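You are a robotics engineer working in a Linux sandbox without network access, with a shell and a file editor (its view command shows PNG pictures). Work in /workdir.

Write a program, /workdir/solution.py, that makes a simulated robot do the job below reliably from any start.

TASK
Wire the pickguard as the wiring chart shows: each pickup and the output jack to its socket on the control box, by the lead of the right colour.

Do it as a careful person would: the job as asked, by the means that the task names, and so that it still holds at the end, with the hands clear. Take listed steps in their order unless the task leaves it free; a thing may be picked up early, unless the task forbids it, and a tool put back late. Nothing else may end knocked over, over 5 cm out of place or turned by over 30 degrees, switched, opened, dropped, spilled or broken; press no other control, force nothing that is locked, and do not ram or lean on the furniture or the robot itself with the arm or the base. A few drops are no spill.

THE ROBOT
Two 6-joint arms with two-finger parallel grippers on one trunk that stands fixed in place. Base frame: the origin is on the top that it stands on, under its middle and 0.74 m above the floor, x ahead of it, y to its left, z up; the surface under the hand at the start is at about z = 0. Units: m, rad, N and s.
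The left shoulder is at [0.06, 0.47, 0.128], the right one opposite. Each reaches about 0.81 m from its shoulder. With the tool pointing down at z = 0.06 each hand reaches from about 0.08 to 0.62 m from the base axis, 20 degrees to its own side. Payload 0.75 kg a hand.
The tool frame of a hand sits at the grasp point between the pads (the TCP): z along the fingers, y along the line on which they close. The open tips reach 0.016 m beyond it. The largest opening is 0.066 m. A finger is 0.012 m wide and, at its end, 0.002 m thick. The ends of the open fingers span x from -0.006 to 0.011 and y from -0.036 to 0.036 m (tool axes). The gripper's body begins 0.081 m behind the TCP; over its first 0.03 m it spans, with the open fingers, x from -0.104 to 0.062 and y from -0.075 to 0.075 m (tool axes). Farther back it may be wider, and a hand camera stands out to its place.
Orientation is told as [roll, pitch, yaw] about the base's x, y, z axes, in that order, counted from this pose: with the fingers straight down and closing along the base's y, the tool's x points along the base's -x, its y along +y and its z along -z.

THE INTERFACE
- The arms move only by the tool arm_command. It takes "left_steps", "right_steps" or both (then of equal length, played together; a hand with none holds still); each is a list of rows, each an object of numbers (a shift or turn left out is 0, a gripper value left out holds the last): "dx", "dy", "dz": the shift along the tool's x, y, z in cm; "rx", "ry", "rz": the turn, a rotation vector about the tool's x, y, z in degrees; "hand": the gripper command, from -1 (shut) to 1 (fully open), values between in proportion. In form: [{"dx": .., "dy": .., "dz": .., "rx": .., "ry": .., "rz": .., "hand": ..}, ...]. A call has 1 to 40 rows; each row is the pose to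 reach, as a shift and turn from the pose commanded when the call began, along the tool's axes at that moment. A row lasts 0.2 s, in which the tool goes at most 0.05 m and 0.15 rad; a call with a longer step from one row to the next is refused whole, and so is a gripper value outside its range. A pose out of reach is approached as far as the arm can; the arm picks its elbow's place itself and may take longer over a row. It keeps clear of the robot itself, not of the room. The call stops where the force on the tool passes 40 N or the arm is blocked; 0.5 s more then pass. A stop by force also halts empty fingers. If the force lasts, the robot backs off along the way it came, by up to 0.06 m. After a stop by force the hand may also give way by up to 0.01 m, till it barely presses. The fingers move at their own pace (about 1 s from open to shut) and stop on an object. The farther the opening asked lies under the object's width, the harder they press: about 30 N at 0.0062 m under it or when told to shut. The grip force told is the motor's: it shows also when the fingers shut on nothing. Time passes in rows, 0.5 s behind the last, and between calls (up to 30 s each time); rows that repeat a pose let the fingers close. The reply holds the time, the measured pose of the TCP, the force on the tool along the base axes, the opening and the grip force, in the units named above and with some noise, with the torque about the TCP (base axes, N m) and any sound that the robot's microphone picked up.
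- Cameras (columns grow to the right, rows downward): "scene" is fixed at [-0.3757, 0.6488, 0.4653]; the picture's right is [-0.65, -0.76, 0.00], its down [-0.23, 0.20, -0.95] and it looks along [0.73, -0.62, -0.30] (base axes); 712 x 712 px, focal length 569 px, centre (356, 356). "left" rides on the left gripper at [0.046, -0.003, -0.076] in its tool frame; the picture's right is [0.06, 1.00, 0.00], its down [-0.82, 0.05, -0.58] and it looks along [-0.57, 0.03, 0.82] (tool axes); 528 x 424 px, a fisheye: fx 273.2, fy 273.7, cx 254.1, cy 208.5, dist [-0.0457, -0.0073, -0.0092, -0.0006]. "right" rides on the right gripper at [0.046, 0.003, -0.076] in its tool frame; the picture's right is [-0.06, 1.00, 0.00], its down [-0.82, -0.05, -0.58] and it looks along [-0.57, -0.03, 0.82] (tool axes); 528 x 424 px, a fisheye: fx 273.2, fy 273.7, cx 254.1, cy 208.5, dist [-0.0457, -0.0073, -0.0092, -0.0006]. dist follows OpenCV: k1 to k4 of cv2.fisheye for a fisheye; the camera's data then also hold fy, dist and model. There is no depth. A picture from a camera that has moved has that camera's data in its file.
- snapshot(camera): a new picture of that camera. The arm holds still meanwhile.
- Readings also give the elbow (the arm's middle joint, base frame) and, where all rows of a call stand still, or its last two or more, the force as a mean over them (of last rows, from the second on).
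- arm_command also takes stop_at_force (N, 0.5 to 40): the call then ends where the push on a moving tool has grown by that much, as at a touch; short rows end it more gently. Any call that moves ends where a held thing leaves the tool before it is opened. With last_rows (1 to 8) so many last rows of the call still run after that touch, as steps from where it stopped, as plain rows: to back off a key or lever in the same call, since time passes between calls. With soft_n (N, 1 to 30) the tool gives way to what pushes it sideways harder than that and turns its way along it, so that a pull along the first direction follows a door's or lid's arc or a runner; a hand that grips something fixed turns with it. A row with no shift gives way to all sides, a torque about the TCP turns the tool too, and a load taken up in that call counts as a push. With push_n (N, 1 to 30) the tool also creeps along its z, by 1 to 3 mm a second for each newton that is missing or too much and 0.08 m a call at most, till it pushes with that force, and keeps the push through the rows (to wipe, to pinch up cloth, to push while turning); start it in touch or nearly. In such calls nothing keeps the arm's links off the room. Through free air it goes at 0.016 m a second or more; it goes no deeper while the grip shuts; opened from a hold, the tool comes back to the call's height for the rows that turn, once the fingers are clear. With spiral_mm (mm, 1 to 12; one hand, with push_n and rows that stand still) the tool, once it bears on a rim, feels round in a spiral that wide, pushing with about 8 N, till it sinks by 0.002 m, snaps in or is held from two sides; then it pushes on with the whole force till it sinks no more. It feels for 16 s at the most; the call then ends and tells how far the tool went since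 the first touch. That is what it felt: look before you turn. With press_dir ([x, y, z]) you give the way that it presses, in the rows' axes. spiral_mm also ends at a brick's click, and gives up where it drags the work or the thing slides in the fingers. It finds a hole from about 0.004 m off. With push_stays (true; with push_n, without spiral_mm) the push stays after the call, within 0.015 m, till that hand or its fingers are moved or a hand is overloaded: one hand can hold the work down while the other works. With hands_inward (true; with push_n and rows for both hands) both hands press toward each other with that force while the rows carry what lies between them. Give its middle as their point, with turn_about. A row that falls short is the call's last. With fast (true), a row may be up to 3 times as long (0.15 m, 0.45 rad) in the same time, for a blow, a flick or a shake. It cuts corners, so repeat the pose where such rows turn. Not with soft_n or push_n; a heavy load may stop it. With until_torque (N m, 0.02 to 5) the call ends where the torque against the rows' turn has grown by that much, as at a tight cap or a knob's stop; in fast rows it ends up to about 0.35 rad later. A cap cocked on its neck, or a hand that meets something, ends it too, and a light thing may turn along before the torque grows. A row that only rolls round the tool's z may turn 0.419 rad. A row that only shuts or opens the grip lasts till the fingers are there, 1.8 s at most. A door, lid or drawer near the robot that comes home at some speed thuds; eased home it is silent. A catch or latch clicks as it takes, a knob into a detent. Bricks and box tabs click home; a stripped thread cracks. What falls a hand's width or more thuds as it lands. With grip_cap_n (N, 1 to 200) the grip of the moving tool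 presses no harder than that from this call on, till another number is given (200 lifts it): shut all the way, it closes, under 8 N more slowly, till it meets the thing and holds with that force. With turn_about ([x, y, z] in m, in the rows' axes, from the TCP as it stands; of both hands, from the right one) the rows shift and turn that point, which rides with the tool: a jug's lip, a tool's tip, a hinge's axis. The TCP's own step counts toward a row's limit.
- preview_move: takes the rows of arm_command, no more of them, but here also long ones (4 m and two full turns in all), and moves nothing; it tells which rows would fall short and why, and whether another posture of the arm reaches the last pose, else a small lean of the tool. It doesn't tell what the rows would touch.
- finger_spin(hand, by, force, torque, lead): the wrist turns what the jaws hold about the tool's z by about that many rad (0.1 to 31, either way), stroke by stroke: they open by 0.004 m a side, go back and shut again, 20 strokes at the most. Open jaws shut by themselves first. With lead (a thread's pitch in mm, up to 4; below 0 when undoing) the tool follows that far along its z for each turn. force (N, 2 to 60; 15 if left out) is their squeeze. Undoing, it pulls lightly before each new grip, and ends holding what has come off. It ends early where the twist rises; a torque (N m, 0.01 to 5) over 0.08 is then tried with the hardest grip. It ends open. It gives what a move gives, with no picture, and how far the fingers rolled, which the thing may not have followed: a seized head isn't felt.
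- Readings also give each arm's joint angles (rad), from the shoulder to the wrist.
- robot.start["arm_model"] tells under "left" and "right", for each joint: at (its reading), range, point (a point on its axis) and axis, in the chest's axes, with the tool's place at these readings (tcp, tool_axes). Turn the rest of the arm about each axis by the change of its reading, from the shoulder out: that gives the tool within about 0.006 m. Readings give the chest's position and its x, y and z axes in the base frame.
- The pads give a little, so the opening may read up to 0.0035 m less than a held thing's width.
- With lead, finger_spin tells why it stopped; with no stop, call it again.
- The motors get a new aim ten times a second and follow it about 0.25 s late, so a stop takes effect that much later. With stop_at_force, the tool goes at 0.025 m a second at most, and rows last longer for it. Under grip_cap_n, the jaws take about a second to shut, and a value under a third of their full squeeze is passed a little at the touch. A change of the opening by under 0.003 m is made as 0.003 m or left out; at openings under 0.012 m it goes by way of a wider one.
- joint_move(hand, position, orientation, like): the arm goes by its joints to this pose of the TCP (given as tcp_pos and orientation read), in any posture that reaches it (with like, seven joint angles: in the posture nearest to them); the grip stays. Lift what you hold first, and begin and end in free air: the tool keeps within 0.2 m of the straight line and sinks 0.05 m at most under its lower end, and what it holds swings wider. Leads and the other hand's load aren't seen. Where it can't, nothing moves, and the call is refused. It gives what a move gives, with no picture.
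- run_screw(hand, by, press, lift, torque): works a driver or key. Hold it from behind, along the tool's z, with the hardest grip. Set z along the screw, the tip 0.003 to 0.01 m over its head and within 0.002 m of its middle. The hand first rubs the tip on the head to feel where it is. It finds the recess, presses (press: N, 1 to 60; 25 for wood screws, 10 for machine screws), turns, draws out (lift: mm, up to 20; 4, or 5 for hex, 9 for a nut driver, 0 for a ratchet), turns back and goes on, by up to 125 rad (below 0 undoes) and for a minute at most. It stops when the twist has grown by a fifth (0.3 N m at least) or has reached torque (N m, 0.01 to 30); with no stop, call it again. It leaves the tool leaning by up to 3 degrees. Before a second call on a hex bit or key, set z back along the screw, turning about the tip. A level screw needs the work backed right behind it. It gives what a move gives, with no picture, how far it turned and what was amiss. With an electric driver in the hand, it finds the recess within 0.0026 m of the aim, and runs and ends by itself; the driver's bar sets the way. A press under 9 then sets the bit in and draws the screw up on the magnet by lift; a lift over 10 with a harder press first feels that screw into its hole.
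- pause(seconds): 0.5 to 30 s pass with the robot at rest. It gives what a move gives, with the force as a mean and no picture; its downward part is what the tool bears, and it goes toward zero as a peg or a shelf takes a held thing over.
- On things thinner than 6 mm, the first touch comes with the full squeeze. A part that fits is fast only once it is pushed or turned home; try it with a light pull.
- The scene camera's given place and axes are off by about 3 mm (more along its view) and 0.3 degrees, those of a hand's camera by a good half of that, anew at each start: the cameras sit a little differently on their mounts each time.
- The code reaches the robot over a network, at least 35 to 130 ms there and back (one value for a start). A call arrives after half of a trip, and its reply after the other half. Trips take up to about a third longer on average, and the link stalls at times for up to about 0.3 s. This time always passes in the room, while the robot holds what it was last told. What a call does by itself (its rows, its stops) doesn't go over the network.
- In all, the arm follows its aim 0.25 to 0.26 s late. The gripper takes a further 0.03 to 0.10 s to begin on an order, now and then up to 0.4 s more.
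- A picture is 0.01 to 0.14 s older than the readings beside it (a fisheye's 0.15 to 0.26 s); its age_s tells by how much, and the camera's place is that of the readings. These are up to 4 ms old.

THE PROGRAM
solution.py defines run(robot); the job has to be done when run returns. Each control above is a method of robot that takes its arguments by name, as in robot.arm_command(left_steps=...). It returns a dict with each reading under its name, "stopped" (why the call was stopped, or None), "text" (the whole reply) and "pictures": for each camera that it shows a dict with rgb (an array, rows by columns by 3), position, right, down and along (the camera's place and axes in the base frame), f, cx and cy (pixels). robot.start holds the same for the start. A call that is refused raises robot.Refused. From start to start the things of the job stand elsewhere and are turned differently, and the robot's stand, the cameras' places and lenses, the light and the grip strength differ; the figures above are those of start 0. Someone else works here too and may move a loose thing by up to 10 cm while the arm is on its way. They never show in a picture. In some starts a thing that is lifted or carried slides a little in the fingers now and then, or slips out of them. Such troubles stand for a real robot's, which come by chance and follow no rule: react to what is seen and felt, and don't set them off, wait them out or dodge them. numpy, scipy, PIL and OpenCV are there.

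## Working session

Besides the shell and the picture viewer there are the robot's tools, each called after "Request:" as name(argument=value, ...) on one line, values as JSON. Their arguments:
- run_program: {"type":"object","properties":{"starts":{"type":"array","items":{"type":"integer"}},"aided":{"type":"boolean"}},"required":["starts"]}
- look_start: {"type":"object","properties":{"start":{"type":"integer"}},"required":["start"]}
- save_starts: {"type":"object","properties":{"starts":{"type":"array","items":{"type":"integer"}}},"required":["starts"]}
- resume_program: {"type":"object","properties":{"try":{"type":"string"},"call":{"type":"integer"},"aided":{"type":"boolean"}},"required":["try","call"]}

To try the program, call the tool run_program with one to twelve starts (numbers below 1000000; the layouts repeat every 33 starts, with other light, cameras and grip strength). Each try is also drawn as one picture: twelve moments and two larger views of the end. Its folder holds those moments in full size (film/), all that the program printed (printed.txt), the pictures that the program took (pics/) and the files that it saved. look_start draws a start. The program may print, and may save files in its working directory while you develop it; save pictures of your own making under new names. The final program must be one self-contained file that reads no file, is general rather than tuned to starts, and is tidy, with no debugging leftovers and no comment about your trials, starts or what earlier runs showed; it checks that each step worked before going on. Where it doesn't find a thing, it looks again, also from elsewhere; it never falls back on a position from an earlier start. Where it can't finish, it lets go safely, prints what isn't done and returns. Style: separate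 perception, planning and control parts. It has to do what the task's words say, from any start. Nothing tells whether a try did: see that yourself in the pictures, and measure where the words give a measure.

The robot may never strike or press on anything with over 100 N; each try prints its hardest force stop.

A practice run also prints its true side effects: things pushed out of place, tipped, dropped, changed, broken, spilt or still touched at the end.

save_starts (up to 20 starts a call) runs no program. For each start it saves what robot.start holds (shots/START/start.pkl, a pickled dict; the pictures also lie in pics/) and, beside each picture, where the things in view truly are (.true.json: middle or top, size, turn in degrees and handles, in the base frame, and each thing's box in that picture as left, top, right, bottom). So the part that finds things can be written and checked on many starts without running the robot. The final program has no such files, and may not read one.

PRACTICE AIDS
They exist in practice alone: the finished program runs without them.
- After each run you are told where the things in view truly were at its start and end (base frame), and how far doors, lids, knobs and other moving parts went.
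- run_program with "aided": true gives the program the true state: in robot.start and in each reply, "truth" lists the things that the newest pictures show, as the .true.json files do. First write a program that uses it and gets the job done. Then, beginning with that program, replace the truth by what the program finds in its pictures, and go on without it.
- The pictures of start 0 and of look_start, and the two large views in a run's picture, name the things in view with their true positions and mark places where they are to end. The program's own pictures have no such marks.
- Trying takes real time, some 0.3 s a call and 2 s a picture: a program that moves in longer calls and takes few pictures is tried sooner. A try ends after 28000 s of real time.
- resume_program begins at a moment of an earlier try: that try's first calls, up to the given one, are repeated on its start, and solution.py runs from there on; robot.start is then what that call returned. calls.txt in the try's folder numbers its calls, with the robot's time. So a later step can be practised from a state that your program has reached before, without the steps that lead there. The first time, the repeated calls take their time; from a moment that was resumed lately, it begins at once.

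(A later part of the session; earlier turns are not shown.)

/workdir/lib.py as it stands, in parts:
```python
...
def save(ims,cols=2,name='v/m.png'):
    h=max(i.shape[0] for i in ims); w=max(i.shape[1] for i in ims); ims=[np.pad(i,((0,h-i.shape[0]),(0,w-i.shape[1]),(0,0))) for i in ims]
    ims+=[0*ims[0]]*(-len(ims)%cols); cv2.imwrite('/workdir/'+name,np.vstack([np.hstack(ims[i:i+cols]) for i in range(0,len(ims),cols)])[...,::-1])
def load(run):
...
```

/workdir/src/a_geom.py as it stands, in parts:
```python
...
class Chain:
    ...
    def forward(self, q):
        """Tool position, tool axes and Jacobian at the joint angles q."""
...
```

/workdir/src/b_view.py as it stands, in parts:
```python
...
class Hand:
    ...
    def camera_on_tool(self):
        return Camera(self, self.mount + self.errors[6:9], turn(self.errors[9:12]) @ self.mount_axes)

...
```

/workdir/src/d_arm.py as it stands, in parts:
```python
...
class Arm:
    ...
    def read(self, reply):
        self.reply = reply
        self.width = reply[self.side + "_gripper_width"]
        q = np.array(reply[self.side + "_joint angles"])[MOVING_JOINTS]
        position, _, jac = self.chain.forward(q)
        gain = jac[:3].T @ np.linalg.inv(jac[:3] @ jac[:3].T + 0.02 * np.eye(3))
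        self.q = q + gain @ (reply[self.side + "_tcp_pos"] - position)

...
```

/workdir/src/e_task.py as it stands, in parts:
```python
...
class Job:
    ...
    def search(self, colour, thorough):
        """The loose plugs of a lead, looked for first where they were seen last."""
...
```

```bash
cd /workdir; cat > tr.sh <<'E'
#!/bin/bash
# tr.sh run [from to] : compact trace
awk -F'[][]' -v a=${2:-0} -v b=${3:-99999} '/^\[/{n=$2} n>=a && n<=b' runs/$1/trace.txt | grep -v '^\[[0-9]*\]   ' | grep -v '^    \|^$' | cut -c1-${W:-170}
E
chmod +x tr.sh; for s in 1 2 3 4 5 6 7 8; do echo "== $s"; grep -h 'STOP\|HEARD\|fell short\|Unreachable\|Refused\|survey' runs/018_start$s/trace.txt | cut -c1-125 | awk '{k=$2$3$4; c[k]++; if(c[k]<=4)print}'; done
```

```text
== 1
[46] survey right [205 139  85 163 105 173 125 173 137  98 202] [ 406.95 -159.14   10.97] [  0.13   1.26  -1.88  43.94 -40.05
[77] survey left [206 135  91 169 107 182 120 179 134  92 198 151 112 187 145 161 151] [ 412.22 -165.3    -5.49] [-22.85   0.
[167] STOP stopped in row 1 (right hand): the force on the tool passed its limit at 40 N (the readings are from after the sto
[435] STOP stopped in row 1 (right hand): the force on the tool passed its limit at 41 N (the readings are from after the sto
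[487] STOP stops so far: 2, the hardest at 41 N
[503] STOP stopped in row 1 (right hand): the force on the tool passed its limit at 43 N (the readings are from after the sto
    raise Unreachable
<run_path>.Unreachable
== 2
[46] survey right [224 140 118 183 130 197 118 172 140  95 201] [ 405.95 -174.12  -19.83] [ -0.64   5.33  -0.62 -52.13   7.47
[77] survey left [223 142 117 185 132 196 119 170 142  95 202 133 125 192 150 165 164] [ 402.11 -169.73   -6.71] [-29.7    2.
[499] STOP stopped in row 1 (right hand): the force on the tool passed its limit at 40 N (the readings are from after the sto
[639] STOP stopped in row 1 (right hand): the force on the tool passed its limit at 40 N (the readings are from after the sto
[981] STOP stopped in row 1 (right hand): the force on the tool passed its limit at 40 N (the readings are from after the sto
== 3
[46] survey right [239 144  87 180 148 179 139 174 137 101 202] [ 399.05 -216.98   -5.59] [ -1.12  -2.94   5.68  -5.19  15.57
[77] survey left [239 145  84 180 150 181 139 173 137 100 204  94 162 135 206 159 180 146] [ 399.73 -217.9    -8.07] [ 13.18 
[167] STOP stopped in row 1 (right hand): the force on the tool passed its limit at 40 N (the readings are from after the sto
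[935] STOP stopped in row 1 (right hand): the arm was blocked; the commanded pose is now the measured one
[960] STOP stopped in row 1 (right hand): the force on the tool passed its limit at 40 N (the readings are from after the sto
[987] STOP stopped in row 1 (right hand): the force on the tool passed its limit at 40 N (the readings are from after the sto
== 4
[46] survey right [221 148  84 161 114 187 106 180 141  88 200] [ 400.27 -163.43    2.85] [ -1.08  -2.51   4.45  22.35   3.42
[77] survey left [221 148  86 162 112 190 106 181 141  87 201  92 132 142 196 159 176 191] [ 399.86 -162.91    3.9 ] [ 17.88 
    raise Unreachable
<run_path>.Unreachable
    raise Unreachable
<run_path>.Unreachable
    raise Unreachable
<run_path>.Unreachable
    raise Unreachable
<run_path>.Unreachable
== 5
[46] survey right [195 138 114 175 133 187 118 173 139 108 203] [ 358.13 -225.57  -23.36] [ -1.07   2.97   2.28 -65.29  -3.18
[77] survey left [195 138 114 174 133 186 118 173 139 107 203  97 130 130 206 162 178 172] [ 353.38 -219.88   -4.09] [ -8.52 
[193] STOP stopped in row 1 (right hand): the force on the tool passed its limit at 40 N (the readings are from after the sto
[287] STOP stopped in row 1 (right hand): the force on the tool passed its limit at 40 N (the readings are from after the sto
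[320] STOP stopped in row 1 (right hand): the force on the tool passed its limit at 52 N (the readings are from after the sto
[454] STOP stopped in row 1 (right hand): the force on the tool passed its limit at 41 N (the readings are from after the sto
== 6
[46] survey right [238 142 120 181 149 196 134 175 139 106 200] [ 402.22 -216.49   -5.72] [ -1.65  -0.4    5.07  -4.76   2.84
[77] survey left [238 142 121 182 150 196 134 175 137 107 200  99 135 134 208 162 176 173] [ 403.43 -218.18  -10.25] [ 12.87 
[360] STOP stopped in row 1 (right hand): the force on the tool passed its limit at 40 N (the readings are from after the sto
[467] STOP stopped in row 1 (right hand): the force on the tool passed its limit at 46 N (the readings are from after the sto
[491] STOP stopped in row 1 (right hand): the force on the tool passed its limit at 40 N (the readings are from after the sto
[557] STOP stopped in row 1 (right hand): the force on the tool passed its limit at 40 N (the readings are from after the sto
== 7
[46] survey right [219 140  94 186 145 196 128 178 141 106 203] [ 394.85 -215.31   -1.91] [ -0.67   2.62  -0.79   7.01  45.44
[77] survey left [219 140  92 186 144 197 129 178 141 107 202 104 166 128 206 156 175 170] [ 397.6  -219.03  -12.54] [ 25.15 
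[359] STOP stopped in row 1 (right hand): the force on the tool passed its limit at 40 N (the readings are from after the sto
[401] STOP stopped in row 1 (right hand): the force on the tool passed its limit at 40 N (the readings are from after the sto
[441] STOP stopped in row 1 (right hand): the force on the tool passed its limit at 40 N (the readings are from after the sto
[473] STOP stopped in row 1 (right hand): the force on the tool passed its limit at 40 N (the readings are from after the sto
== 8
[46] survey right [208 140  96 159 162 132 183 147  96 199] [ 357.7  -219.6   -12.36] [ -1.04  -0.06   1.18 -23.09  -7.22  21
[77] survey left [208 140  95 160 162 132 183 148  96 199  86 140 136 213 160 180 175] [ 352.84 -213.91    6.44] [  7.23   7.
[167] STOP stopped in row 1 (right hand): the force on the tool passed its limit at 46 N (the readings are from after the sto
[197] STOP stopped in row 1 (right hand): the force on the tool passed its limit at 42 N (the readings are from after the sto
[380] STOP stopped in row 1 (right hand): the force on the tool passed its limit at 40 N (the readings are from after the sto
[475] STOP stopped in row 1 (right hand): the force on the tool passed its limit at 40 N (the readings are from after the sto
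[657] STOP stops so far: 4, the hardest at 46 N
```

```bash
cd /workdir && for s in 1 2 3 4 5 6 7 8; do echo "== $s"; python3 - <<E
import re
T=open('runs/018_start$s/trace.txt').read().split('\n'); last=None; out=[]
for i,l in enumerate(T):
    if ' held ' in l: out.append('\n'+' '.join(l.split()[:5]))
    if ' boot ' in l: out.append('\n    boot '+l.split(' boot ')[1])
    if '  push' in l: last=l
    elif last and 'STOP' not in l:
        m=re.match(r'\[\d+\]\s+push (\S+) (\S+) (\[.*?\]) (\[.*?\]) (\S+) ?(.*)',last); out.append(' F%s/%s %s %s'%(m[1],m[2],m[3],m[6])); last=None
    if 'STOP' in l and 'force' in l: out.append(' STOP')
    if ' gap ' in l and int(l[1:l.index(']')])<9999 and not ' gap ' in T[i-1] : out.append(' gap '+re.findall(r'\[\s*(-?[\d.]+) ',l)[0])
print(''.join(out).strip())
E
done
```

```text
== 1
[115] held blue B 0.009 F8.0/0.0 [12.03  1.13 -1.06] snap gap -0.37 STOP
[208] held blue BRIDGE 0.009 F12.0/0.0 [13.38  1.39 -1.32] snap gap -0.32
[269] held yellow M 0.009 F12.0/0.0 [12.52  1.32 -0.62] snap gap -0.33
[330] held yellow MIDDLE 0.009 F14.0/0.0 [13.24  1.45 -0.92] snap gap 4.21 STOP
[444] held red JACK 0.009 F12.0/0.0 [14.43  0.24 -0.38] snap gap -1.03 STOP
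[545] held red OUT 0.0095 F10.0/0.0 [13.68  1.3  -1.08] snap gap -0.78
[966] held white N 0.009 F12.0/0.0 [15.43  1.23 -0.91] snap gap -0.78
[1051] held white NECK 0.0094 F12.0/0.0 [12.53  2.04 -1.36] snap gap -0.7
== 2
[115] held blue B 0.0092
[134] held blue B 0.009 F8.0/0.0 [ 0.54  0.29 -0.03]  F16.0/0.0 [14.19  0.33  0.49] snap gap -0.54
[196] held blue BRIDGE 0.0092 F12.0/0.0 [14.88  0.4  -0.78] snap gap -0.04
[269] held yellow M 0.0092 F12.0/0.0 [13.94  0.31 -0.05] snap gap 0.1
[330] held yellow MIDDLE 0.009 F14.0/0.0 [12.42 -0.15 -0.47] snap gap 0.13 STOP
[506] held red JACK 0.0124 F6.0/0.0 [21.42 -2.51  3.79]  gap 12.71 STOP
[647] held red JACK 0.0092
[664] held red JACK 0.0092 F8.0/0.0 [ 0.32  0.65 -1.18] 
[682] held red JACK 0.0092 F8.0/0.0 [0.53 0.14 0.78]  F12.0/0.0 [14.56 -0.5  -1.21] snap gap -0.79
[819] held red OUT 0.009
[838] held red OUT 0.009 F8.0/0.0 [ 1.77  1.08 -1.52] 
[857] held red OUT 0.009 F8.0/0.0 [ 1.97  0.17 -0.39] 
[876] held red OUT 0.009 F8.0/0.0 [ 1.9   0.87 -2.14] 
[895] held red OUT 0.009 F8.0/0.0 [ 1.91  2.77 -1.49] 
[915] held red OUT 0.009 F8.0/0.0 [ 1.98 -1.45 -1.94] 
[934] held red OUT 0.009 F8.0/0.0 [2.17 0.72 1.55]  F8.0/0.0 [ 3.77  0.45 -4.79]  STOP
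[1017] held red OUT 0.0092 F12.0/0.0 [14.87  0.53 -1.2 ] snap gap -0.56
[1085] held white N 0.0092 F12.0/0.0 [14.5   0.37 -0.66] snap gap -1.62
[1148] held white NECK 0.0092 F14.0/0.0 [14.12 -0.2  -0.75] snap gap -1.01
== 3
[113] held blue B 0.0092 F12.0/0.0 [14.47 -0.57  0.45] snap gap -1.05 STOP
[176] held blue BRIDGE 0.0124 F6.0/0.0 [18.53 -7.16  4.3 ]  gap 14.52
[239] held blue BRIDGE 0.0096 F12.0/0.0 [14.35 -0.6  -2.18] snap gap -0.3
[301] held yellow M 0.0092 F10.0/0.0 [14.03 -0.44 -0.66] snap gap -0.22
[361] held yellow MIDDLE 0.0092 F10.0/0.0 [14.48 -0.6  -0.5 ] snap gap 0.4
[532] held red JACK 0.0092 F12.0/0.0 [15.05 -1.04  1.31] snap gap -0.94
[601] held red OUT 0.0092 F16.0/0.0 [14.87 -0.5  -0.82] snap gap -1.01
[706] held white N 0.0092
[725] held white N 0.0092 F8.0/0.0 [-0.35  0.72  0.07]  F12.0/0.0 [13.62 -0.35  2.36] snap gap -1.31
[789] held white NECK 0.0092
[808] held white NECK 0.0092 F8.0/0.0 [ 0.38  2.45 -0.63] 
[826] held white NECK 0.0092 F8.0/0.0 [ 0.42  1.29 -0.19] 
[847] held white NECK 0.0092 F8.0/0.0 [ 0.81  1.15 -1.98] 
[864] held white NECK 0.0092 F8.0/0.0 [ 0.6   2.83 -0.86] 
[882] held white NECK 0.0092 F8.0/0.0 [ 1.93 -0.66  2.96]  F20.0/0.0 [ 9.41 -1.07  2.61]  gap 5.97
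    boot 0.006 [ 7.19 -0.04 -0.28] F22.0/-2.0 [ 8.27  1.49 -1.4 ]  gap 5.37
    boot 0.008 [ 9.34 -0.01 -0.34] STOP F22.0/0.0 [10.71  1.45 -0.36]  gap 4.74
    boot 0.0056 [ 8.23  0.22 -0.44] STOP F22.0/0.0 [ 9.16  1.26 -1.08]  gap 4.99
    boot 0.008 [10.09  0.03 -0.2 ] F22.0/0.0 [11.21  1.38 -0.36]  gap 4.46
    boot 0.008 [10.09 -0.59 -0.81] F22.0/0.0 [15.81 -0.77 -0.1 ] snap gap -0.86
== 4
[126] held blue B 0.009 F12.0/0.0 [12.79  0.31 -0.32] snap gap -0.51
[186] held blue BRIDGE 0.0095 F12.0/0.0 [11.64  0.34 -1.23] snap gap -0.11
[258] held yellow M 0.009
[277] held yellow M 0.009 F8.0/0.0 [-0.54  0.16 -0.02] 
[296] held yellow M 0.009 F8.0/0.0 [0.78 0.87 1.57] 
[313] held yellow M 0.009 F8.0/0.0 [-0.56  0.65 -2.07] 
[331] held yellow M 0.009 F8.0/0.0 [-0.46  1.24 -0.63] 
[348] held yellow M 0.009 F8.0/0.0 [-0.67 -1.12 -0.3 ]  F10.0/0.0 [12.77  0.44  2.42] snap gap 0.08
[410] held yellow MIDDLE 0.009 F12.0/0.0 [11.99  0.14 -0.96] snap gap 0.49
== 5
[126] held blue B 0.0092 F10.0/0.0 [13.65  0.64 -1.17] snap gap -0.53 STOP STOP STOP STOP STOP
[581] held yellow M 0.0092 F12.0/0.0 [13.11  0.53 -0.89] snap gap 0.18
[642] held yellow MIDDLE 0.0092 F12.0/0.0 [13.36  0.06 -0.51] snap gap 0.06 STOP
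[745] held red JACK 0.0095 F12.0/0.0 [13.77 -0.16 -0.04] snap gap -0.75 STOP
[1079] held red OUT 0.0092
[1096] held red OUT 0.0088 F8.0/0.0 [-3.14  0.61 -0.83] 
[1112] held red OUT 0.0088 F8.0/0.0 [-3.63  0.49  0.54] 
[1128] held red OUT 0.0088 F8.0/0.0 [-7.07  0.09 -3.06] 
[1149] held red OUT 0.0092 F8.0/0.0 [-1.12  0.74 -1.  ]  F6.0/0.0 [19.44  3.39 11.67]  gap 13.47
[1222] held red OUT 0.0092
[1240] held red OUT 0.0092 F8.0/0.0 [ 0.61  1.15 -1.04] 
[1257] held red OUT 0.0092 F8.0/0.0 [0.45 1.29 0.55] 
[1275] held red OUT 0.0092 F8.0/0.0 [ 0.66  0.59 -2.52] 
[1294] held red OUT 0.0092 F8.0/0.0 [ 0.33  1.9  -0.63] 
[1312] held red OUT 0.0092 F8.0/0.0 [ 0.76 -0.81 -1.64] 
[1332] held red OUT 0.0088 F8.0/0.0 [4.66 0.73 3.87]  F8.0/0.0 [ 0.8   0.19 -3.87] 
[1523] held white N 0.0092 F12.0/0.0 [12.76  0.35 -0.65] snap gap -0.97
[1587] held white NECK 0.0092 F12.0/0.0 [13.15  0.06 -0.59] snap gap -0.57
== 6
[113] held blue B 0.0091 F12.0/0.0 [14.07 -0.77 -1.08] snap gap -0.66
[173] held blue BRIDGE 0.0091 F12.0/0.0 [13.1  -0.81 -0.73] snap gap -0.08
[234] held yellow M 0.0091 F14.0/0.0 [13.66 -0.58 -1.26] snap gap 0.23
[296] held yellow MIDDLE 0.0091 F14.0/0.0 [13.29 -1.   -0.97] snap gap 0.14 STOP STOP
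[474] held red JACK 0.0109 STOP F18.0/0.0 [16.21 -0.75  2.54]  gap 9.45 STOP
[687] held red JACK 0.0091 F10.0/0.0 [13.19 -1.49 -0.58] snap gap -0.72
[750] held red OUT 0.0094 F12.0/0.0 [12.51 -0.59  0.61] snap gap -0.79
[815] held white N 0.0091 F12.0/0.0 [12.8  -0.64 -0.97] snap gap -0.59
[1096] held white NECK 0.0091
[1112] held white NECK 0.0091 F8.0/0.0 [-1.93  1.88 -0.09] 
[1128] held white NECK 0.0091 F8.0/0.0 [-2.18  0.25  0.68] 
[1144] held white NECK 0.0091 F8.0/0.0 [-1.52  1.92 -2.  ] 
[1161] held white NECK 0.0091 F8.0/0.0 [-2.07  2.79 -0.84] 
[1177] held white NECK 0.0091 F8.0/0.0 [-1.75 -0.69 -1.46] 
[1194] held white NECK 0.0091 F8.0/0.0 [-1.38  0.14  2.98]  F8.0/0.0 [-1.56  0.46 -3.25] 
[1247] held white NECK 0.0091
[1263] held white NECK 0.0091 F8.0/0.0 [-1.49  1.03 -0.6 ]  F12.0/0.0 [12.22 -1.11 -0.25] snap gap -0.6
== 7
[113] held blue B 0.009 F10.0/0.0 [13.19 -0.06 -0.36] snap gap -0.48
[173] held blue BRIDGE 0.0093 F14.0/0.0 [12.19 -0.48  0.07] snap gap -0.34
[248] held yellow M 0.009 F12.0/0.0 [12.46 -0.32 -0.59] snap gap -0.1
[307] held yellow MIDDLE 0.009 F12.0/0.0 [11.87 -0.54 -0.45] snap gap 0.16 STOP STOP STOP STOP STOP STOP STOP STOP
[791] held red OUT 0.009 F10.0/0.0 [13.82  0.21 -0.6 ] snap gap -1.01
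[932] held white N 0.009 F14.0/0.0 [14.25 -0.43 -0.23] snap gap 0.07
[994] held white NECK 0.009 F14.0/0.0 [13.2  -0.83 -0.8 ] snap gap -0.7
== 8
[114] held blue B 0.0088 F10.0/0.0 [12.39 -0.23  0.1 ] snap gap -0.26 STOP STOP
[206] held blue BRIDGE 0.0088 F12.0/0.0 [11.27 -0.15 -0.69] snap gap 0.36
[264] held yellow M 0.0088 F12.0/0.0 [12.67 -0.22  0.11] snap gap 0.22
[326] held yellow MIDDLE 0.0088 F14.0/0.0 [12.73 -0.51 -0.94] snap gap 0.52 STOP
[419] held red JACK 0.0088 F10.0/0.0 [11.58 -0.5  -0.25] snap gap -0.83 STOP
[513] held red OUT 0.0092 F18.0/0.0 [13.35 -0.29  0.79] snap gap -0.76
[617] held white N 0.0088 F12.0/0.0 [11.51 -0.2  -0.68] snap gap -0.15
[678] held white NECK 0.0092 F14.0/0.0 [14.12 -0.6   1.64] snap gap 0.07
```

```bash
cd /workdir
seg(){ awk -F'[][]' -v a=$2 -v b=$3 '/^\[/{n=$2} n>=a && n<=b' runs/$1/trace.txt | cut -c1-150; }; seg 018_start1 92 108; seg 018_start1 150 190; echo; seg 018_start8 150 200; echo ; seg 018_start7 335 405
```

```text
[96]   views [0.99 1.   1.  ]
[96]   views [0.99 1.   1.  ]
[96] inspect 3 (297.1 -288.9 5.9 y111 p-1.2 s0.99) TRUE [ 288. -288.    5.] y111 t90
[96] grasp right False 0 [0.   0.   1.93] 0.0 0.022 blocked 7.348028e-07
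[102]   down 16.0 [-0.41 -0.43 16.34] [-0.74 -5.38  2.54]
[103]   down 11.0 [-1.36  0.38 11.38] [-2.66  1.04 -6.44]
[104]   down 6.0 [0.55 1.86 5.85] [ 8.9  -0.58 -1.59]
[105]   down 3.0 [0.86 0.08 2.97] [-5.06 -3.37 -2.12]
[106]   down 0.0 [ 0.32 -0.73 -0.24] [-5.37 -3.89 -1.36]
[107]   down -3.0 [ 0.49 -0.91 -0.25] [-7.82  0.69  0.35]
[108] shut 0.0091 [ -0.87  -1.29 -10.65] (-0.9 0.0 -11.0 y0 p-0.1 s0.00)
[157]   views [0.99 0.93 0.99]
[157]   views [0.99 0.92 0.99]
[157] inspect 3 (216.5 -257.1 7.1 y147 p-2.8 s0.95) TRUE [ 206. -257.    5.] y147 t90
[157] grasp right False 0 [0.   0.   2.56] 0.0 0.022 blocked 0.0
[161]   down 16.0 [-1.31 -0.84 15.68] [-1.45 -1.95 -3.11]
[162]   down 11.0 [ 0.1  -0.25 10.09] [1.07 5.   1.99]
[163]   down 6.0 [1.29 0.26 5.9 ] [-2.23 -0.65  6.55]
[164]   down 3.0 [1.32 0.93 2.36] [ 5.71 -2.19  1.63]
[165]   down 0.0 [-0.32 -0.48  1.34] [-0.23  4.25 -2.59]
[166]   down -3.0 [-0.58 -0.68 -0.05] [-2.91  4.63 -3.01]
[167] STOP stopped in row 1 (right hand): the force on the tool passed its limit at 40 N (the readings are from after the stop); the commanded pose is
[167] shut 0.0138 [  0.42  -2.22 -10.78] (0.4 0.0 -11.0 y0 p-0.0 s0.00)
[174] search blue ['(214.9 -258.8 5.0 y149 p0.0 s0.94)']
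[188]   views [1.   0.96 0.99]
[188]   views [1.   0.96 0.99]
[188] inspect 3 (215.3 -258.6 6.5 y148 p-1.1 s0.97) TRUE [ 205. -259.    5.] y149 t90
[188] grasp right False 0 [0.   0.   2.59] 0.0 0.022 blocked 0.0

[156]   views [1. 1. 1.]
[156]   views [1. 1. 1.]
[156] inspect 3 (181.0 -238.1 6.0 y129 p-0.0 s1.00) TRUE [ 180. -236.    5.] y128 t90
[156] grasp right False 0 [0.   0.   2.24] 0.0 0.022 blocked 0.0025296886
[160]   down 16.0 [-0.36 -0.23 16.31] [-4.65 -1.3  -1.83]
[161]   down 11.0 [ 0.93  1.27 11.19] [ 6.02 -4.04 -6.56]
[162]   down 6.0 [ 1.3  -0.42  6.28] [-0.34 -2.05  1.52]
[163]   down 3.0 [-0.23  0.31  2.85] [-0.64 -1.77  2.96]
[164]   down 0.0 [-0.61 -0.23  0.11] [-0.62  5.24  0.11]
[165]   down -3.0 [-0.25 -0.63 -1.11] [-2.93  4.6   1.48]
[166]   down -6.0 [-0.4 -0.6 -1.1] [-2.82 -2.13 -0.08]
[167] STOP stopped in row 1 (right hand): the force on the tool passed its limit at 46 N (the readings are from after the stop); the commanded pose is
[167] shut 0.022 [  0.27   0.91 -10.08] (0.3 0.0 -11.0 y0 p0.2 s0.00)
[174] search blue ['(182.5 -236.2 5.0 y128 p0.0 s0.99)']
[187]   views [1. 1. 1.]
[187]   views [1. 1. 1.]
[187] inspect 3 (182.5 -236.7 6.2 y128 p-0.7 s1.00) TRUE [ 181. -234.    5.] y128 t90
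[187] grasp right False 0 [0.   0.   2.24] 0.0 0.022 blocked 0.0
[191]   down 16.0 [ 0.55  1.02 16.1 ] [ 6.34  0.93 -1.83]
[192]   down 11.0 [-0.72 -2.14 11.95] [-5.98 -0.37 -2.67]
[193]   down 6.0 [-1.54  0.06  6.18] [-5.42 -0.35 -4.38]
[194]   down 3.0 [ 0.71 -1.58  3.2 ] [-2.9  -2.7   4.37]
[195]   down 0.0 [-0.28  0.86  0.04] [ 0.34 -1.98  3.54]
[196]   down -3.0 [-0.14  0.52 -1.02] [-0.43 -2.29  3.53]
[197] STOP stopped in row 1 (right hand): the force on the tool passed its limit at 42 N (the readings are from after the stop); the commanded pose is
[197]   down -6.0 [ 0.05  0.15 -0.99] [-5.8   4.64  0.84]
[198] shut 0.0088 [ -0.19  -0.64 -10.04] (-0.2 0.0 -11.0 y0 p-0.3 s0.00)

[336] search red ['(240.5 -482.0 5.0 y174 p0.0 s0.96)', '(235.6 -523.8 5.0 y175 p0.0 s0.76)']
[349]   views [0.92 1.   1.  ]
[349]   views [0.92 1.   1.  ]
[349] inspect 3 (240.8 -482.0 7.7 y174 p-3.9 s0.94) TRUE [ 246. -480.    5.] y174 t90
[349] grasp right True 0 [ 0.    0.   -0.11] 0.004 0.022 blocked 0.012874298
[353]   down 16.0 [ 0.71 -0.06 15.28] [-1.86 -3.3  -7.37]
[354]   down 11.0 [ 1.23 -0.   11.26] [-2.2  -3.73 -6.35]
[355]   down 6.0 [0.07 0.08 5.65] [-1.7   1.44  3.95]
[356]   down 3.0 [ 0.52 -0.18  3.63] [ 3.35 -1.79 -0.03]
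[357]   down 0.0 [-0.15 -0.41 -0.06] [ 3.54 -1.18  0.19]
[358]   down -3.0 [-0.14 -0.34 -0.41] [ 3.68 -2.15  0.3 ]
[359] STOP stopped in row 1 (right hand): the force on the tool passed its limit at 40 N (the readings are from after the stop); the commanded pose is
[359] shut 0.0195 [  3.9  -3.1 -11. ] (3.9 0.0 -11.0 y0 p-0.1 s0.00)
[365] search red ['(240.5 -482.6 5.0 y174 p0.0 s0.96)', '(236.0 -523.7 5.0 y174 p0.0 s0.93)']
[378]   views [0.92 0.93 1.  ]
[378]   views [0.92 0.95 1.  ]
[378] inspect 3 (236.4 -523.6 7.6 y174 p-5.1 s0.94) TRUE [ 242. -522.    5.] y174 t90
[378] grasp right True 0 [ 0.    0.   -0.11] 0.004 0.022 blocked 0.03575905
[391]   views [0.97 0.99 1.  ]
[391]   views [0.97 0.99 1.  ]
[391] inspect 3 (240.7 -482.8 6.4 y174 p-3.9 s0.98) TRUE [ 246. -481.    5.] y174 t90
[391] grasp right True 0.4 [ 0.    0.4  -0.11] 0.0 0.022 blocked 0.0013279952
[395]   down 16.0 [ 0.14  0.63 15.76] [-5.29  1.14 -6.04]
[396]   down 11.0 [ 1.23 -0.19 11.84] [ 0.74 -1.72  4.72]
[397]   down 6.0 [-0.75  0.1   5.83] [ 0.55  2.84 11.41]
[398]   down 3.0 [ 0.26 -0.3   3.33] [-5.5  -2.95  1.52]
[399]   down 0.0 [0.02 0.04 0.65] [-0.91  2.67  2.88]
[400]   down -3.0 [-0.07 -0.02 -0.39] [3.02 1.1  0.53]
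[401] STOP stopped in row 1 (right hand): the force on the tool passed its limit at 40 N (the readings are from after the stop); the commanded pose is
[401] shut 0.009 [  4.08  -0.82 -10.91] (4.1 0.0 -11.0 y0 p-0.2 s0.00)
```

```bash
cd /workdir && cat > t11.py <<'E'
from lib import *
import re
D=[]
for s in range(1,9):
    run=f'018_start{s}'; L,H,V,b=load(run); T=open(f'runs/{run}/trace.txt').read().split('\n')
    # true board from final truth is unknown here: use N socket truth by layout
    vs={v.n:v for v in V}
    first=True
    for i,l in enumerate(T):
        if '] shut' in l: first=True; shut=l
        if ' held ' in l:
            n=int(l[1:l.index(']')]); w=l.split(); v=vs[n]
            m=re.search(r'\((\S+) \S+ (\S+) y0 p(\S+)',l); hx,hz,hp=map(float,m.groups())
            pos,ax,_=H['right'].chain.forward(v.q+H['right'].offset)
            t=min([t for t in v.truth if t['name']==w[2]+' plug'] or [None],key=lambda t: 0 if t is None else np.linalg.norm(pos-t['centre']))
            D.append(dict(run=s,n=n,colour=w[2],socket=w[3],width=float(w[4]),prior=(hx,hz,hp),first=first,pos=pos,ax=ax,t=t,rgb=v.rgb.astype(np.uint8),cam=H['right'].camera_on_tool(),hand=H['right']))
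            if t: print(s,n,w[2],w[3],w[4],'first' if first else '     ','prior',hx,hz,hp,'true-hand',((np.array(t['centre'])-pos)*1000).round(1),'yaw',t['yaw']+90,'tilt',t['tilt'])
            first=False
pickle.dump(D,open('held.pkl','wb'))
E
python3 t11.py | grep first
```

```text
1 115 blue B 0.009 first prior -0.9 -11.0 -0.1 true-hand [ -6.6  -1.7 -10.8] yaw 1.0 tilt 90
1 208 blue BRIDGE 0.009 first prior 0.7 -11.0 0.1 true-hand [-6.2 -1.4 -9.6] yaw 1.0 tilt 91
1 269 yellow M 0.009 first prior -1.5 -11.0 0.2 true-hand [ -6.6  -1.7 -10. ] yaw 1.0 tilt 90
1 330 yellow MIDDLE 0.009 first prior -1.2 -11.0 0.2 true-hand [-8.4 -2.2 -9.9] yaw 1.0 tilt 90
1 444 red JACK 0.009 first prior -3.7 -11.0 -0.1 true-hand [-10.2  -1.1 -11. ] yaw 0.0 tilt 90
1 545 red OUT 0.0095 first prior 0.1 -11.0 0.0 true-hand [-7.  -1.6 -9.9] yaw 0.0 tilt 90
1 966 white N 0.009 first prior 2.7 -11.0 -0.4 true-hand [ -6.5  -1.6 -10.8] yaw 0.0 tilt 90
1 1051 white NECK 0.0094 first prior -0.6 -11.0 0.0 true-hand [-6.7 -2.  -9.8] yaw 0.0 tilt 90
2 115 blue B 0.0092 first prior -0.5 -11.0 0.2 true-hand [  4.    3.4 -10.3] yaw 0.0 tilt 91
2 196 blue BRIDGE 0.0092 first prior 1.5 -11.0 -0.2 true-hand [  3.    3.7 -10.5] yaw 0.0 tilt 90
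2 269 yellow M 0.0092 first prior -0.7 -11.0 0.5 true-hand [  1.8   3.8 -10.3] yaw 0.0 tilt 90
2 330 yellow MIDDLE 0.009 first prior -2.7 -11.0 0.3 true-hand [  1.    3.7 -10.5] yaw 0.0 tilt 91
2 506 red JACK 0.0124 first prior -0.2 -11.0 0.0 true-hand [-52.7 -65.7 -42.9] yaw 85.0 tilt 94
2 647 red JACK 0.0092 first prior -0.0 -11.0 -0.2 true-hand [ 3.5  3.5 -8.7] yaw -5.0 tilt 94
2 819 red OUT 0.009 first prior -1.7 -11.0 0.3 true-hand [  0.4   3.2 -11.5] yaw 12.0 tilt 103
2 1017 red OUT 0.0092 first prior 0.1 -11.0 0.1 true-hand [  2.8   2.7 -10. ] yaw 180.0 tilt 90
2 1085 white N 0.0092 first prior 0.2 -11.0 0.0 true-hand [  2.    3.1 -10.5] yaw 0.0 tilt 90
2 1148 white NECK 0.0092 first prior -0.2 -11.0 -0.2 true-hand [  1.7   3.  -11.3] yaw 180.0 tilt 91
3 113 blue B 0.0092 first prior -0.0 -11.0 -0.0 true-hand [  5.6   2.5 -10.5] yaw 0.0 tilt 90
3 176 blue BRIDGE 0.0124 first prior -0.6 -11.0 -0.1 true-hand [  53.6 -126.3  -11.5] yaw 0.0 tilt 90
3 239 blue BRIDGE 0.0096 first prior 0.3 -11.0 -0.1 true-hand [ 4.2  2.9 -9. ] yaw 0.0 tilt 90
3 301 yellow M 0.0092 first prior -1.3 -11.0 0.5 true-hand [  4.8   2.3 -10.7] yaw 0.0 tilt 90
3 361 yellow MIDDLE 0.0092 first prior -0.4 -11.0 -0.2 true-hand [  3.4   2.4 -10.7] yaw 0.0 tilt 90
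3 532 red JACK 0.0092 first prior -1.7 -11.4 0.0 true-hand [  4.7   1.8 -11.8] yaw 0.0 tilt 89
3 601 red OUT 0.0092 first prior 2.7 -11.0 0.0 true-hand [  8.4   2.3 -10.3] yaw -1.0 tilt 90
3 706 white N 0.0092 first prior 0.9 -14.2 -0.2 true-hand [  6.8   2.4 -16.1] yaw 0.0 tilt 90
3 789 white NECK 0.0092 first prior 0.0 -10.5 -0.2 true-hand [  3.5   2.4 -11.7] yaw 0.0 tilt 83
4 126 blue B 0.009 first prior -0.4 -11.0 0.3 true-hand [ 5.8 -3.4 -9.9] yaw 0.0 tilt 90
4 186 blue BRIDGE 0.0095 first prior -2.3 -11.0 0.5 true-hand [ 5.2 -3.1 -8.9] yaw -1.0 tilt 89
4 258 yellow M 0.009 first prior -1.4 -12.0 0.4 true-hand [  4.4  -2.9 -14.3] yaw 0.0 tilt 90
4 410 yellow MIDDLE 0.009 first prior -1.2 -11.0 0.3 true-hand [ 6.3 -3.  -9.8] yaw 0.0 tilt 89
5 126 blue B 0.0092 first prior 1.7 -11.0 0.2 true-hand [  4.4   3.3 -10.1] yaw 0.0 tilt 90
5 581 yellow M 0.0092 first prior -1.3 -11.0 0.5 true-hand [  1.3   3.9 -10.5] yaw 0.0 tilt 90
5 642 yellow MIDDLE 0.0092 first prior -0.1 -11.0 -0.2 true-hand [  2.7   3.1 -10.3] yaw 0.0 tilt 90
5 745 red JACK 0.0095 first prior 0.9 -11.0 0.0 true-hand [ 4.4  3.6 -9.8] yaw 1.0 tilt 89
5 1079 red OUT 0.0092 first prior -1.6 -11.0 -0.2 true-hand [ 8.7  3.7 -6.7] yaw -1.0 tilt 85
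5 1222 red OUT 0.0092 first prior 0.6 -10.3 -0.3 true-hand [  3.2   3.  -12. ] yaw 1.0 tilt 82
5 1523 white N 0.0092 first prior -1.4 -11.0 -0.2 true-hand [  1.5   3.4 -10.1] yaw 0.0 tilt 90
5 1587 white NECK 0.0092 first prior -1.4 -11.0 0.1 true-hand [ 0.   3.4 -9.9] yaw 180.0 tilt 90
6 113 blue B 0.0091 first prior -0.6 -11.0 0.1 true-hand [  2.4   3.1 -10. ] yaw 0.0 tilt 90
6 173 blue BRIDGE 0.0091 first prior -0.7 -11.0 -0.0 true-hand [  1.5   2.5 -10.7] yaw 0.0 tilt 90
6 234 yellow M 0.0091 first prior -0.1 -11.0 -0.1 true-hand [  2.5   2.5 -10.8] yaw 0.0 tilt 92
6 296 yellow MIDDLE 0.0091 first prior 0.1 -11.0 -0.1 true-hand [ 1.4  2.9 -9.9] yaw 0.0 tilt 91
6 474 red JACK 0.0109 first prior -3.1 -11.0 -0.1 true-hand [-57.1 -48.8 -42.9] yaw -60.0 tilt 87
6 687 red JACK 0.0091 first prior -2.8 -11.0 -0.2 true-hand [ 1.8  2.8 -9.9] yaw 0.0 tilt 90
6 750 red OUT 0.0094 first prior 0.0 -12.6 -0.3 true-hand [  3.9   1.8 -13.2] yaw 180.0 tilt 89
6 815 white N 0.0091 first prior -0.8 -11.0 -0.1 true-hand [  1.5   2.4 -10.8] yaw 0.0 tilt 91
6 1096 white NECK 0.0091 first prior -0.2 -8.4 -0.2 true-hand [  2.3   2.6 -12.7] yaw 2.0 tilt 91
6 1247 white NECK 0.0091 first prior 0.1 -11.0 -0.2 true-hand [  1.5   2.1 -11.6] yaw 0.0 tilt 90
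7 113 blue B 0.009 first prior 0.2 -11.0 0.1 true-hand [  9.3   2.4 -10.2] yaw -1.0 tilt 90
7 173 blue BRIDGE 0.0093 first prior -0.8 -11.0 0.1 true-hand [ 8.   3.  -9.3] yaw 0.0 tilt 90
7 248 yellow M 0.009 first prior -0.4 -11.0 -0.1 true-hand [ 8.9  3.4 -9.9] yaw 0.0 tilt 90
7 307 yellow MIDDLE 0.009 first prior -1.1 -11.0 -0.1 true-hand [ 6.   2.7 -9.4] yaw 0.0 tilt 89
7 791 red OUT 0.009 first prior 0.1 -11.0 0.2 true-hand [  9.    2.8 -10.4] yaw 0.0 tilt 91
7 932 white N 0.009 first prior 2.2 -11.0 0.1 true-hand [ 9.5  2.5 -9.7] yaw 0.0 tilt 88
7 994 white NECK 0.009 first prior -0.4 -11.0 0.4 true-hand [ 6.   2.6 -9.6] yaw 0.0 tilt 90
8 114 blue B 0.0088 first prior 0.1 -11.0 0.0 true-hand [  3.8  -1.1 -10.6] yaw 0.0 tilt 89
8 206 blue BRIDGE 0.0088 first prior -0.2 -11.0 -0.3 true-hand [ 4.6 -0.5 -9.7] yaw 0.0 tilt 89
8 264 yellow M 0.0088 first prior -1.9 -11.0 0.7 true-hand [  0.6  -0.4 -10.7] yaw 0.0 tilt 89
8 326 yellow MIDDLE 0.0088 first prior -1.4 -11.0 0.5 true-hand [ 2.4 -1.1 -9.5] yaw -1.0 tilt 89
8 419 red JACK 0.0088 first prior -3.1 -11.0 -0.3 true-hand [  0.   -1.  -10.5] yaw -1.0 tilt 90
8 513 red OUT 0.0092 first prior 0.1 -11.0 0.3 true-hand [ 2.3 -1.  -9.8] yaw 0.0 tilt 90
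8 617 white N 0.0088 first prior 0.0 -11.0 -0.4 true-hand [ 4.8 -0.5 -9.9] yaw 0.0 tilt 90
8 678 white NECK 0.0092 first prior -1.3 -11.0 0.5 true-hand [  2.2  -0.6 -11.7] yaw 0.0 tilt 89
```

```bash
cd /workdir && seg(){ echo "-- $1"; awk -F'[][]' -v a=$2 -v b=$3 '/^\[/{n=$2} n>=a && n<=b' runs/$1/trace.txt | grep -v 'views\|down 1\|down 6\|push' | cut -c1-150; }; seg 018_start2 780 819; seg 018_start4 215 258; seg 018_start3 670 706; seg 018_start3 760 789; seg 018_start6 1060 1096; seg 018_start5 1050 1079; seg 018_start5 1195 1222
cat > t9.py <<'E'
from lib import *
D=pickle.load(open('held.pkl','rb'))
ims=[]
for d in D:
    if (d['run'],d['n']) in [(2,647),(2,819),(3,706),(3,789),(4,258),(5,1079),(5,1222),(6,1096),(1,966),(7,932),(8,419),(4,186)]:
        im=cv2.resize(d['rgb'],None,fx=3,fy=3,interpolation=cv2.INTER_CUBIC)[230:750,600:950].copy(); cv2.putText(im,'%d/%d'%(d['run'],d['n']),(10,30),0,1,(255,0,255),2); ims.append(im)
save(ims[:12],6)
E
python3 t9.py
```

```text
-- 018_start2
[787] search red ['(293.7 -553.1 5.0 y263 p0.0 s0.67)', '(285.8 -543.8 5.0 y233 p0.0 s0.63)']
[802] inspect 3 (288.1 -562.4 -10.3 y259 p29.8 s0.99) TRUE [ 291. -561.  -10.] y214 t60
[802] grasp right False 0 [ 0.    0.52 -1.76] 0.0 0.022 blocked 0.00058030844
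[809]   down 3.0 [-0.98 -0.15  2.7 ] [6.9 0.1 0.2]
[810]   down 0.0 [0.96 1.72 0.18] [ 4.25 -2.08  0.36]
[811] shut 0.0095 [ -1.69  -2.53 -11.02] (-1.7 0.0 -11.0 y0 p0.3 s0.00)
[819] held red OUT 0.009 (-1.7 0.0 -11.0 y0 p0.3 s0.00) hand [ 342.49 -270.76   49.05] TRUE [ 343. -267.   38.] y12 t103
-- 018_start4
[216] search yellow ['(279.8 -89.1 5.0 y69 p0.0 s0.98)', '(240.5 -74.0 5.0 y70 p0.0 s0.98)']
[229] inspect 3 (280.0 -89.3 5.9 y68 p-3.1 s0.94) TRUE [285. -89.   5.] y68 t90
[229] grasp right False 0 [0.   0.   1.19] -0.002 0.017 blocked 0.030821888
[242] inspect 3 (240.7 -73.7 5.9 y70 p-3.8 s0.96) TRUE [246. -74.   5.] y68 t90
[242] grasp right False 0 [0.   0.   1.21] 0.0 0.022 blocked 0.0
[249]   down 3.0 [-0.87  0.24  0.52] [ 0.12  8.34 -1.55]
[250]   down 0.0 [1.28 0.3  2.8 ] [-2.17 -7.33  5.2 ]
[251] shut 0.009 [ -1.37  -0.34 -13.97] (-1.4 0.0 -12.0 y0 p0.4 s0.00)
[258] held yellow M 0.009 (-1.4 0.0 -12.0 y0 p0.4 s0.00) hand [ 340.51 -196.25   49.72] TRUE [ 345. -199.   35.] y0 t90
-- 018_start3
[676] search white ['(253.3 -7.3 5.0 y302 p0.0 s1.00)', '(281.4 39.8 5.0 y303 p0.0 s0.97)']
[690] inspect 3 (281.3 39.8 5.0 y302 p-2.8 s1.00) TRUE [284.  39.   5.] y-58 t90
[690] grasp right False 0 [ 0.    0.   -1.01] 0.0 0.022 blocked 0.0
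[698]   down 3.0 [-0.89  0.23  5.46] [5.28 4.77 0.9 ]
[699] shut 0.0092 [  0.86  -0.14 -16.17] (0.9 0.0 -14.2 y0 p-0.2 s0.00)
[706] held white N 0.0092 (0.9 0.0 -14.2 y0 p-0.2 s0.00) hand [ 338.38 -216.28   52.1 ] TRUE [ 345. -214.   36.] y0 t90
-- 018_start3
[771] inspect 3 (253.7 -61.9 6.4 y97 p-6.9 s0.66) TRUE [256. -59.   5.] y97 t90
[771] grasp right False 0 [ 0.   -0.12  1.69] 0.0 0.022 blocked 6.424347e-05
[780]   down 3.0 [ 0.6  -1.06  2.81] [-0.12 -3.72 -6.07]
[781]   down 0.0 [-0.34 -0.24 -0.45] [-0.02  5.06 -0.19]
[782] shut 0.0092 [  0.05   0.19 -10.49] (0.0 0.0 -10.5 y0 p-0.2 s0.00)
[789] held white NECK 0.0092 (0.0 0.0 -10.5 y0 p-0.2 s0.00) hand [339.51 -50.16  48.64] TRUE [343. -48.  37.] y0 t83
-- 018_start6
[1063] search white ['(254.4 16.2 5.0 y114 p0.0 s0.99)']
[1076] inspect 3 (253.9 16.7 11.3 y112 p16.1 s0.71) TRUE [251.  20.   7.] y99 t75
[1076] grasp right False 0 [0.   0.28 1.95] 0.0 0.022 blocked 0.0
[1085]   down 3.0 [-0.64 -0.18  0.08] [1.54 3.28 6.66]
[1086]   down 0.0 [ 0.04 -0.09 -1.44] [4.4  0.97 2.99]
[1087] shut 0.0091 [-0.23 -0.23 -8.37] (-0.2 0.0 -8.4 y0 p-0.2 s0.00)
[1096] held white NECK 0.0091 (-0.2 0.0 -8.4 y0 p-0.2 s0.00) hand [343.01 -50.36  48.52] TRUE [345. -48.  36.] y2 t91
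-- 018_start5
[1059] inspect 3 (238.5 -295.7 8.7 y276 p4.8 s0.92) TRUE [ 239. -293.    8.] y-87 t82
[1059] grasp right False 0 [ 0.    0.   -1.47] 0.002 0.017 blocked 0.12096414
[1062] grasp right False 0.4 [ 0.    0.4  -1.47] 0.002 0.017 blocked 0.10793936
[1069]   down 3.0 [-0.39 -0.61  2.6 ] [ 2.22 -2.71  3.44]
[1070]   down 0.0 [-0.19  0.58 -0.43] [-3.9   4.34 -0.24]
[1071]   down -3.0 [-0.17  1.07 -0.45] [ 2.28  3.6  -0.44]
[1072] shut 0.0092 [ -1.56   1.22 -10.54] (-1.6 0.0 -11.0 y0 p-0.2 s0.00)
[1079] held red OUT 0.0092 (-1.6 0.0 -11.0 y0 p-0.2 s0.00) hand [ 293.5  -321.79   48.57] TRUE [ 302. -318.   42.] y-1 t85
-- 018_start5
[1205] inspect 3 (328.1 -310.9 36.6 y342 p19.1 s1.00) TRUE [ 330. -308.   35.] y-14 t70
[1205] grasp right False 0 [ 0.    0.33 -0.32] 0.0 0.022 blocked 0.0
[1213]   down 3.0 [ 0.31 -0.11  1.93] [ 6.61 -4.21  0.02]
[1214]   down 0.0 [-0.6   0.15 -0.99] [-0.76  4.91  2.23]
[1215] shut 0.0095 [  0.56  -0.2  -10.29] (0.6 0.0 -10.3 y0 p-0.3 s0.00)
[1222] held red OUT 0.0092 (0.6 0.0 -10.3 y0 p-0.3 s0.00) hand [ 291.92 -321.97   48.24] TRUE [ 295. -319.   36.] y1 t82
```

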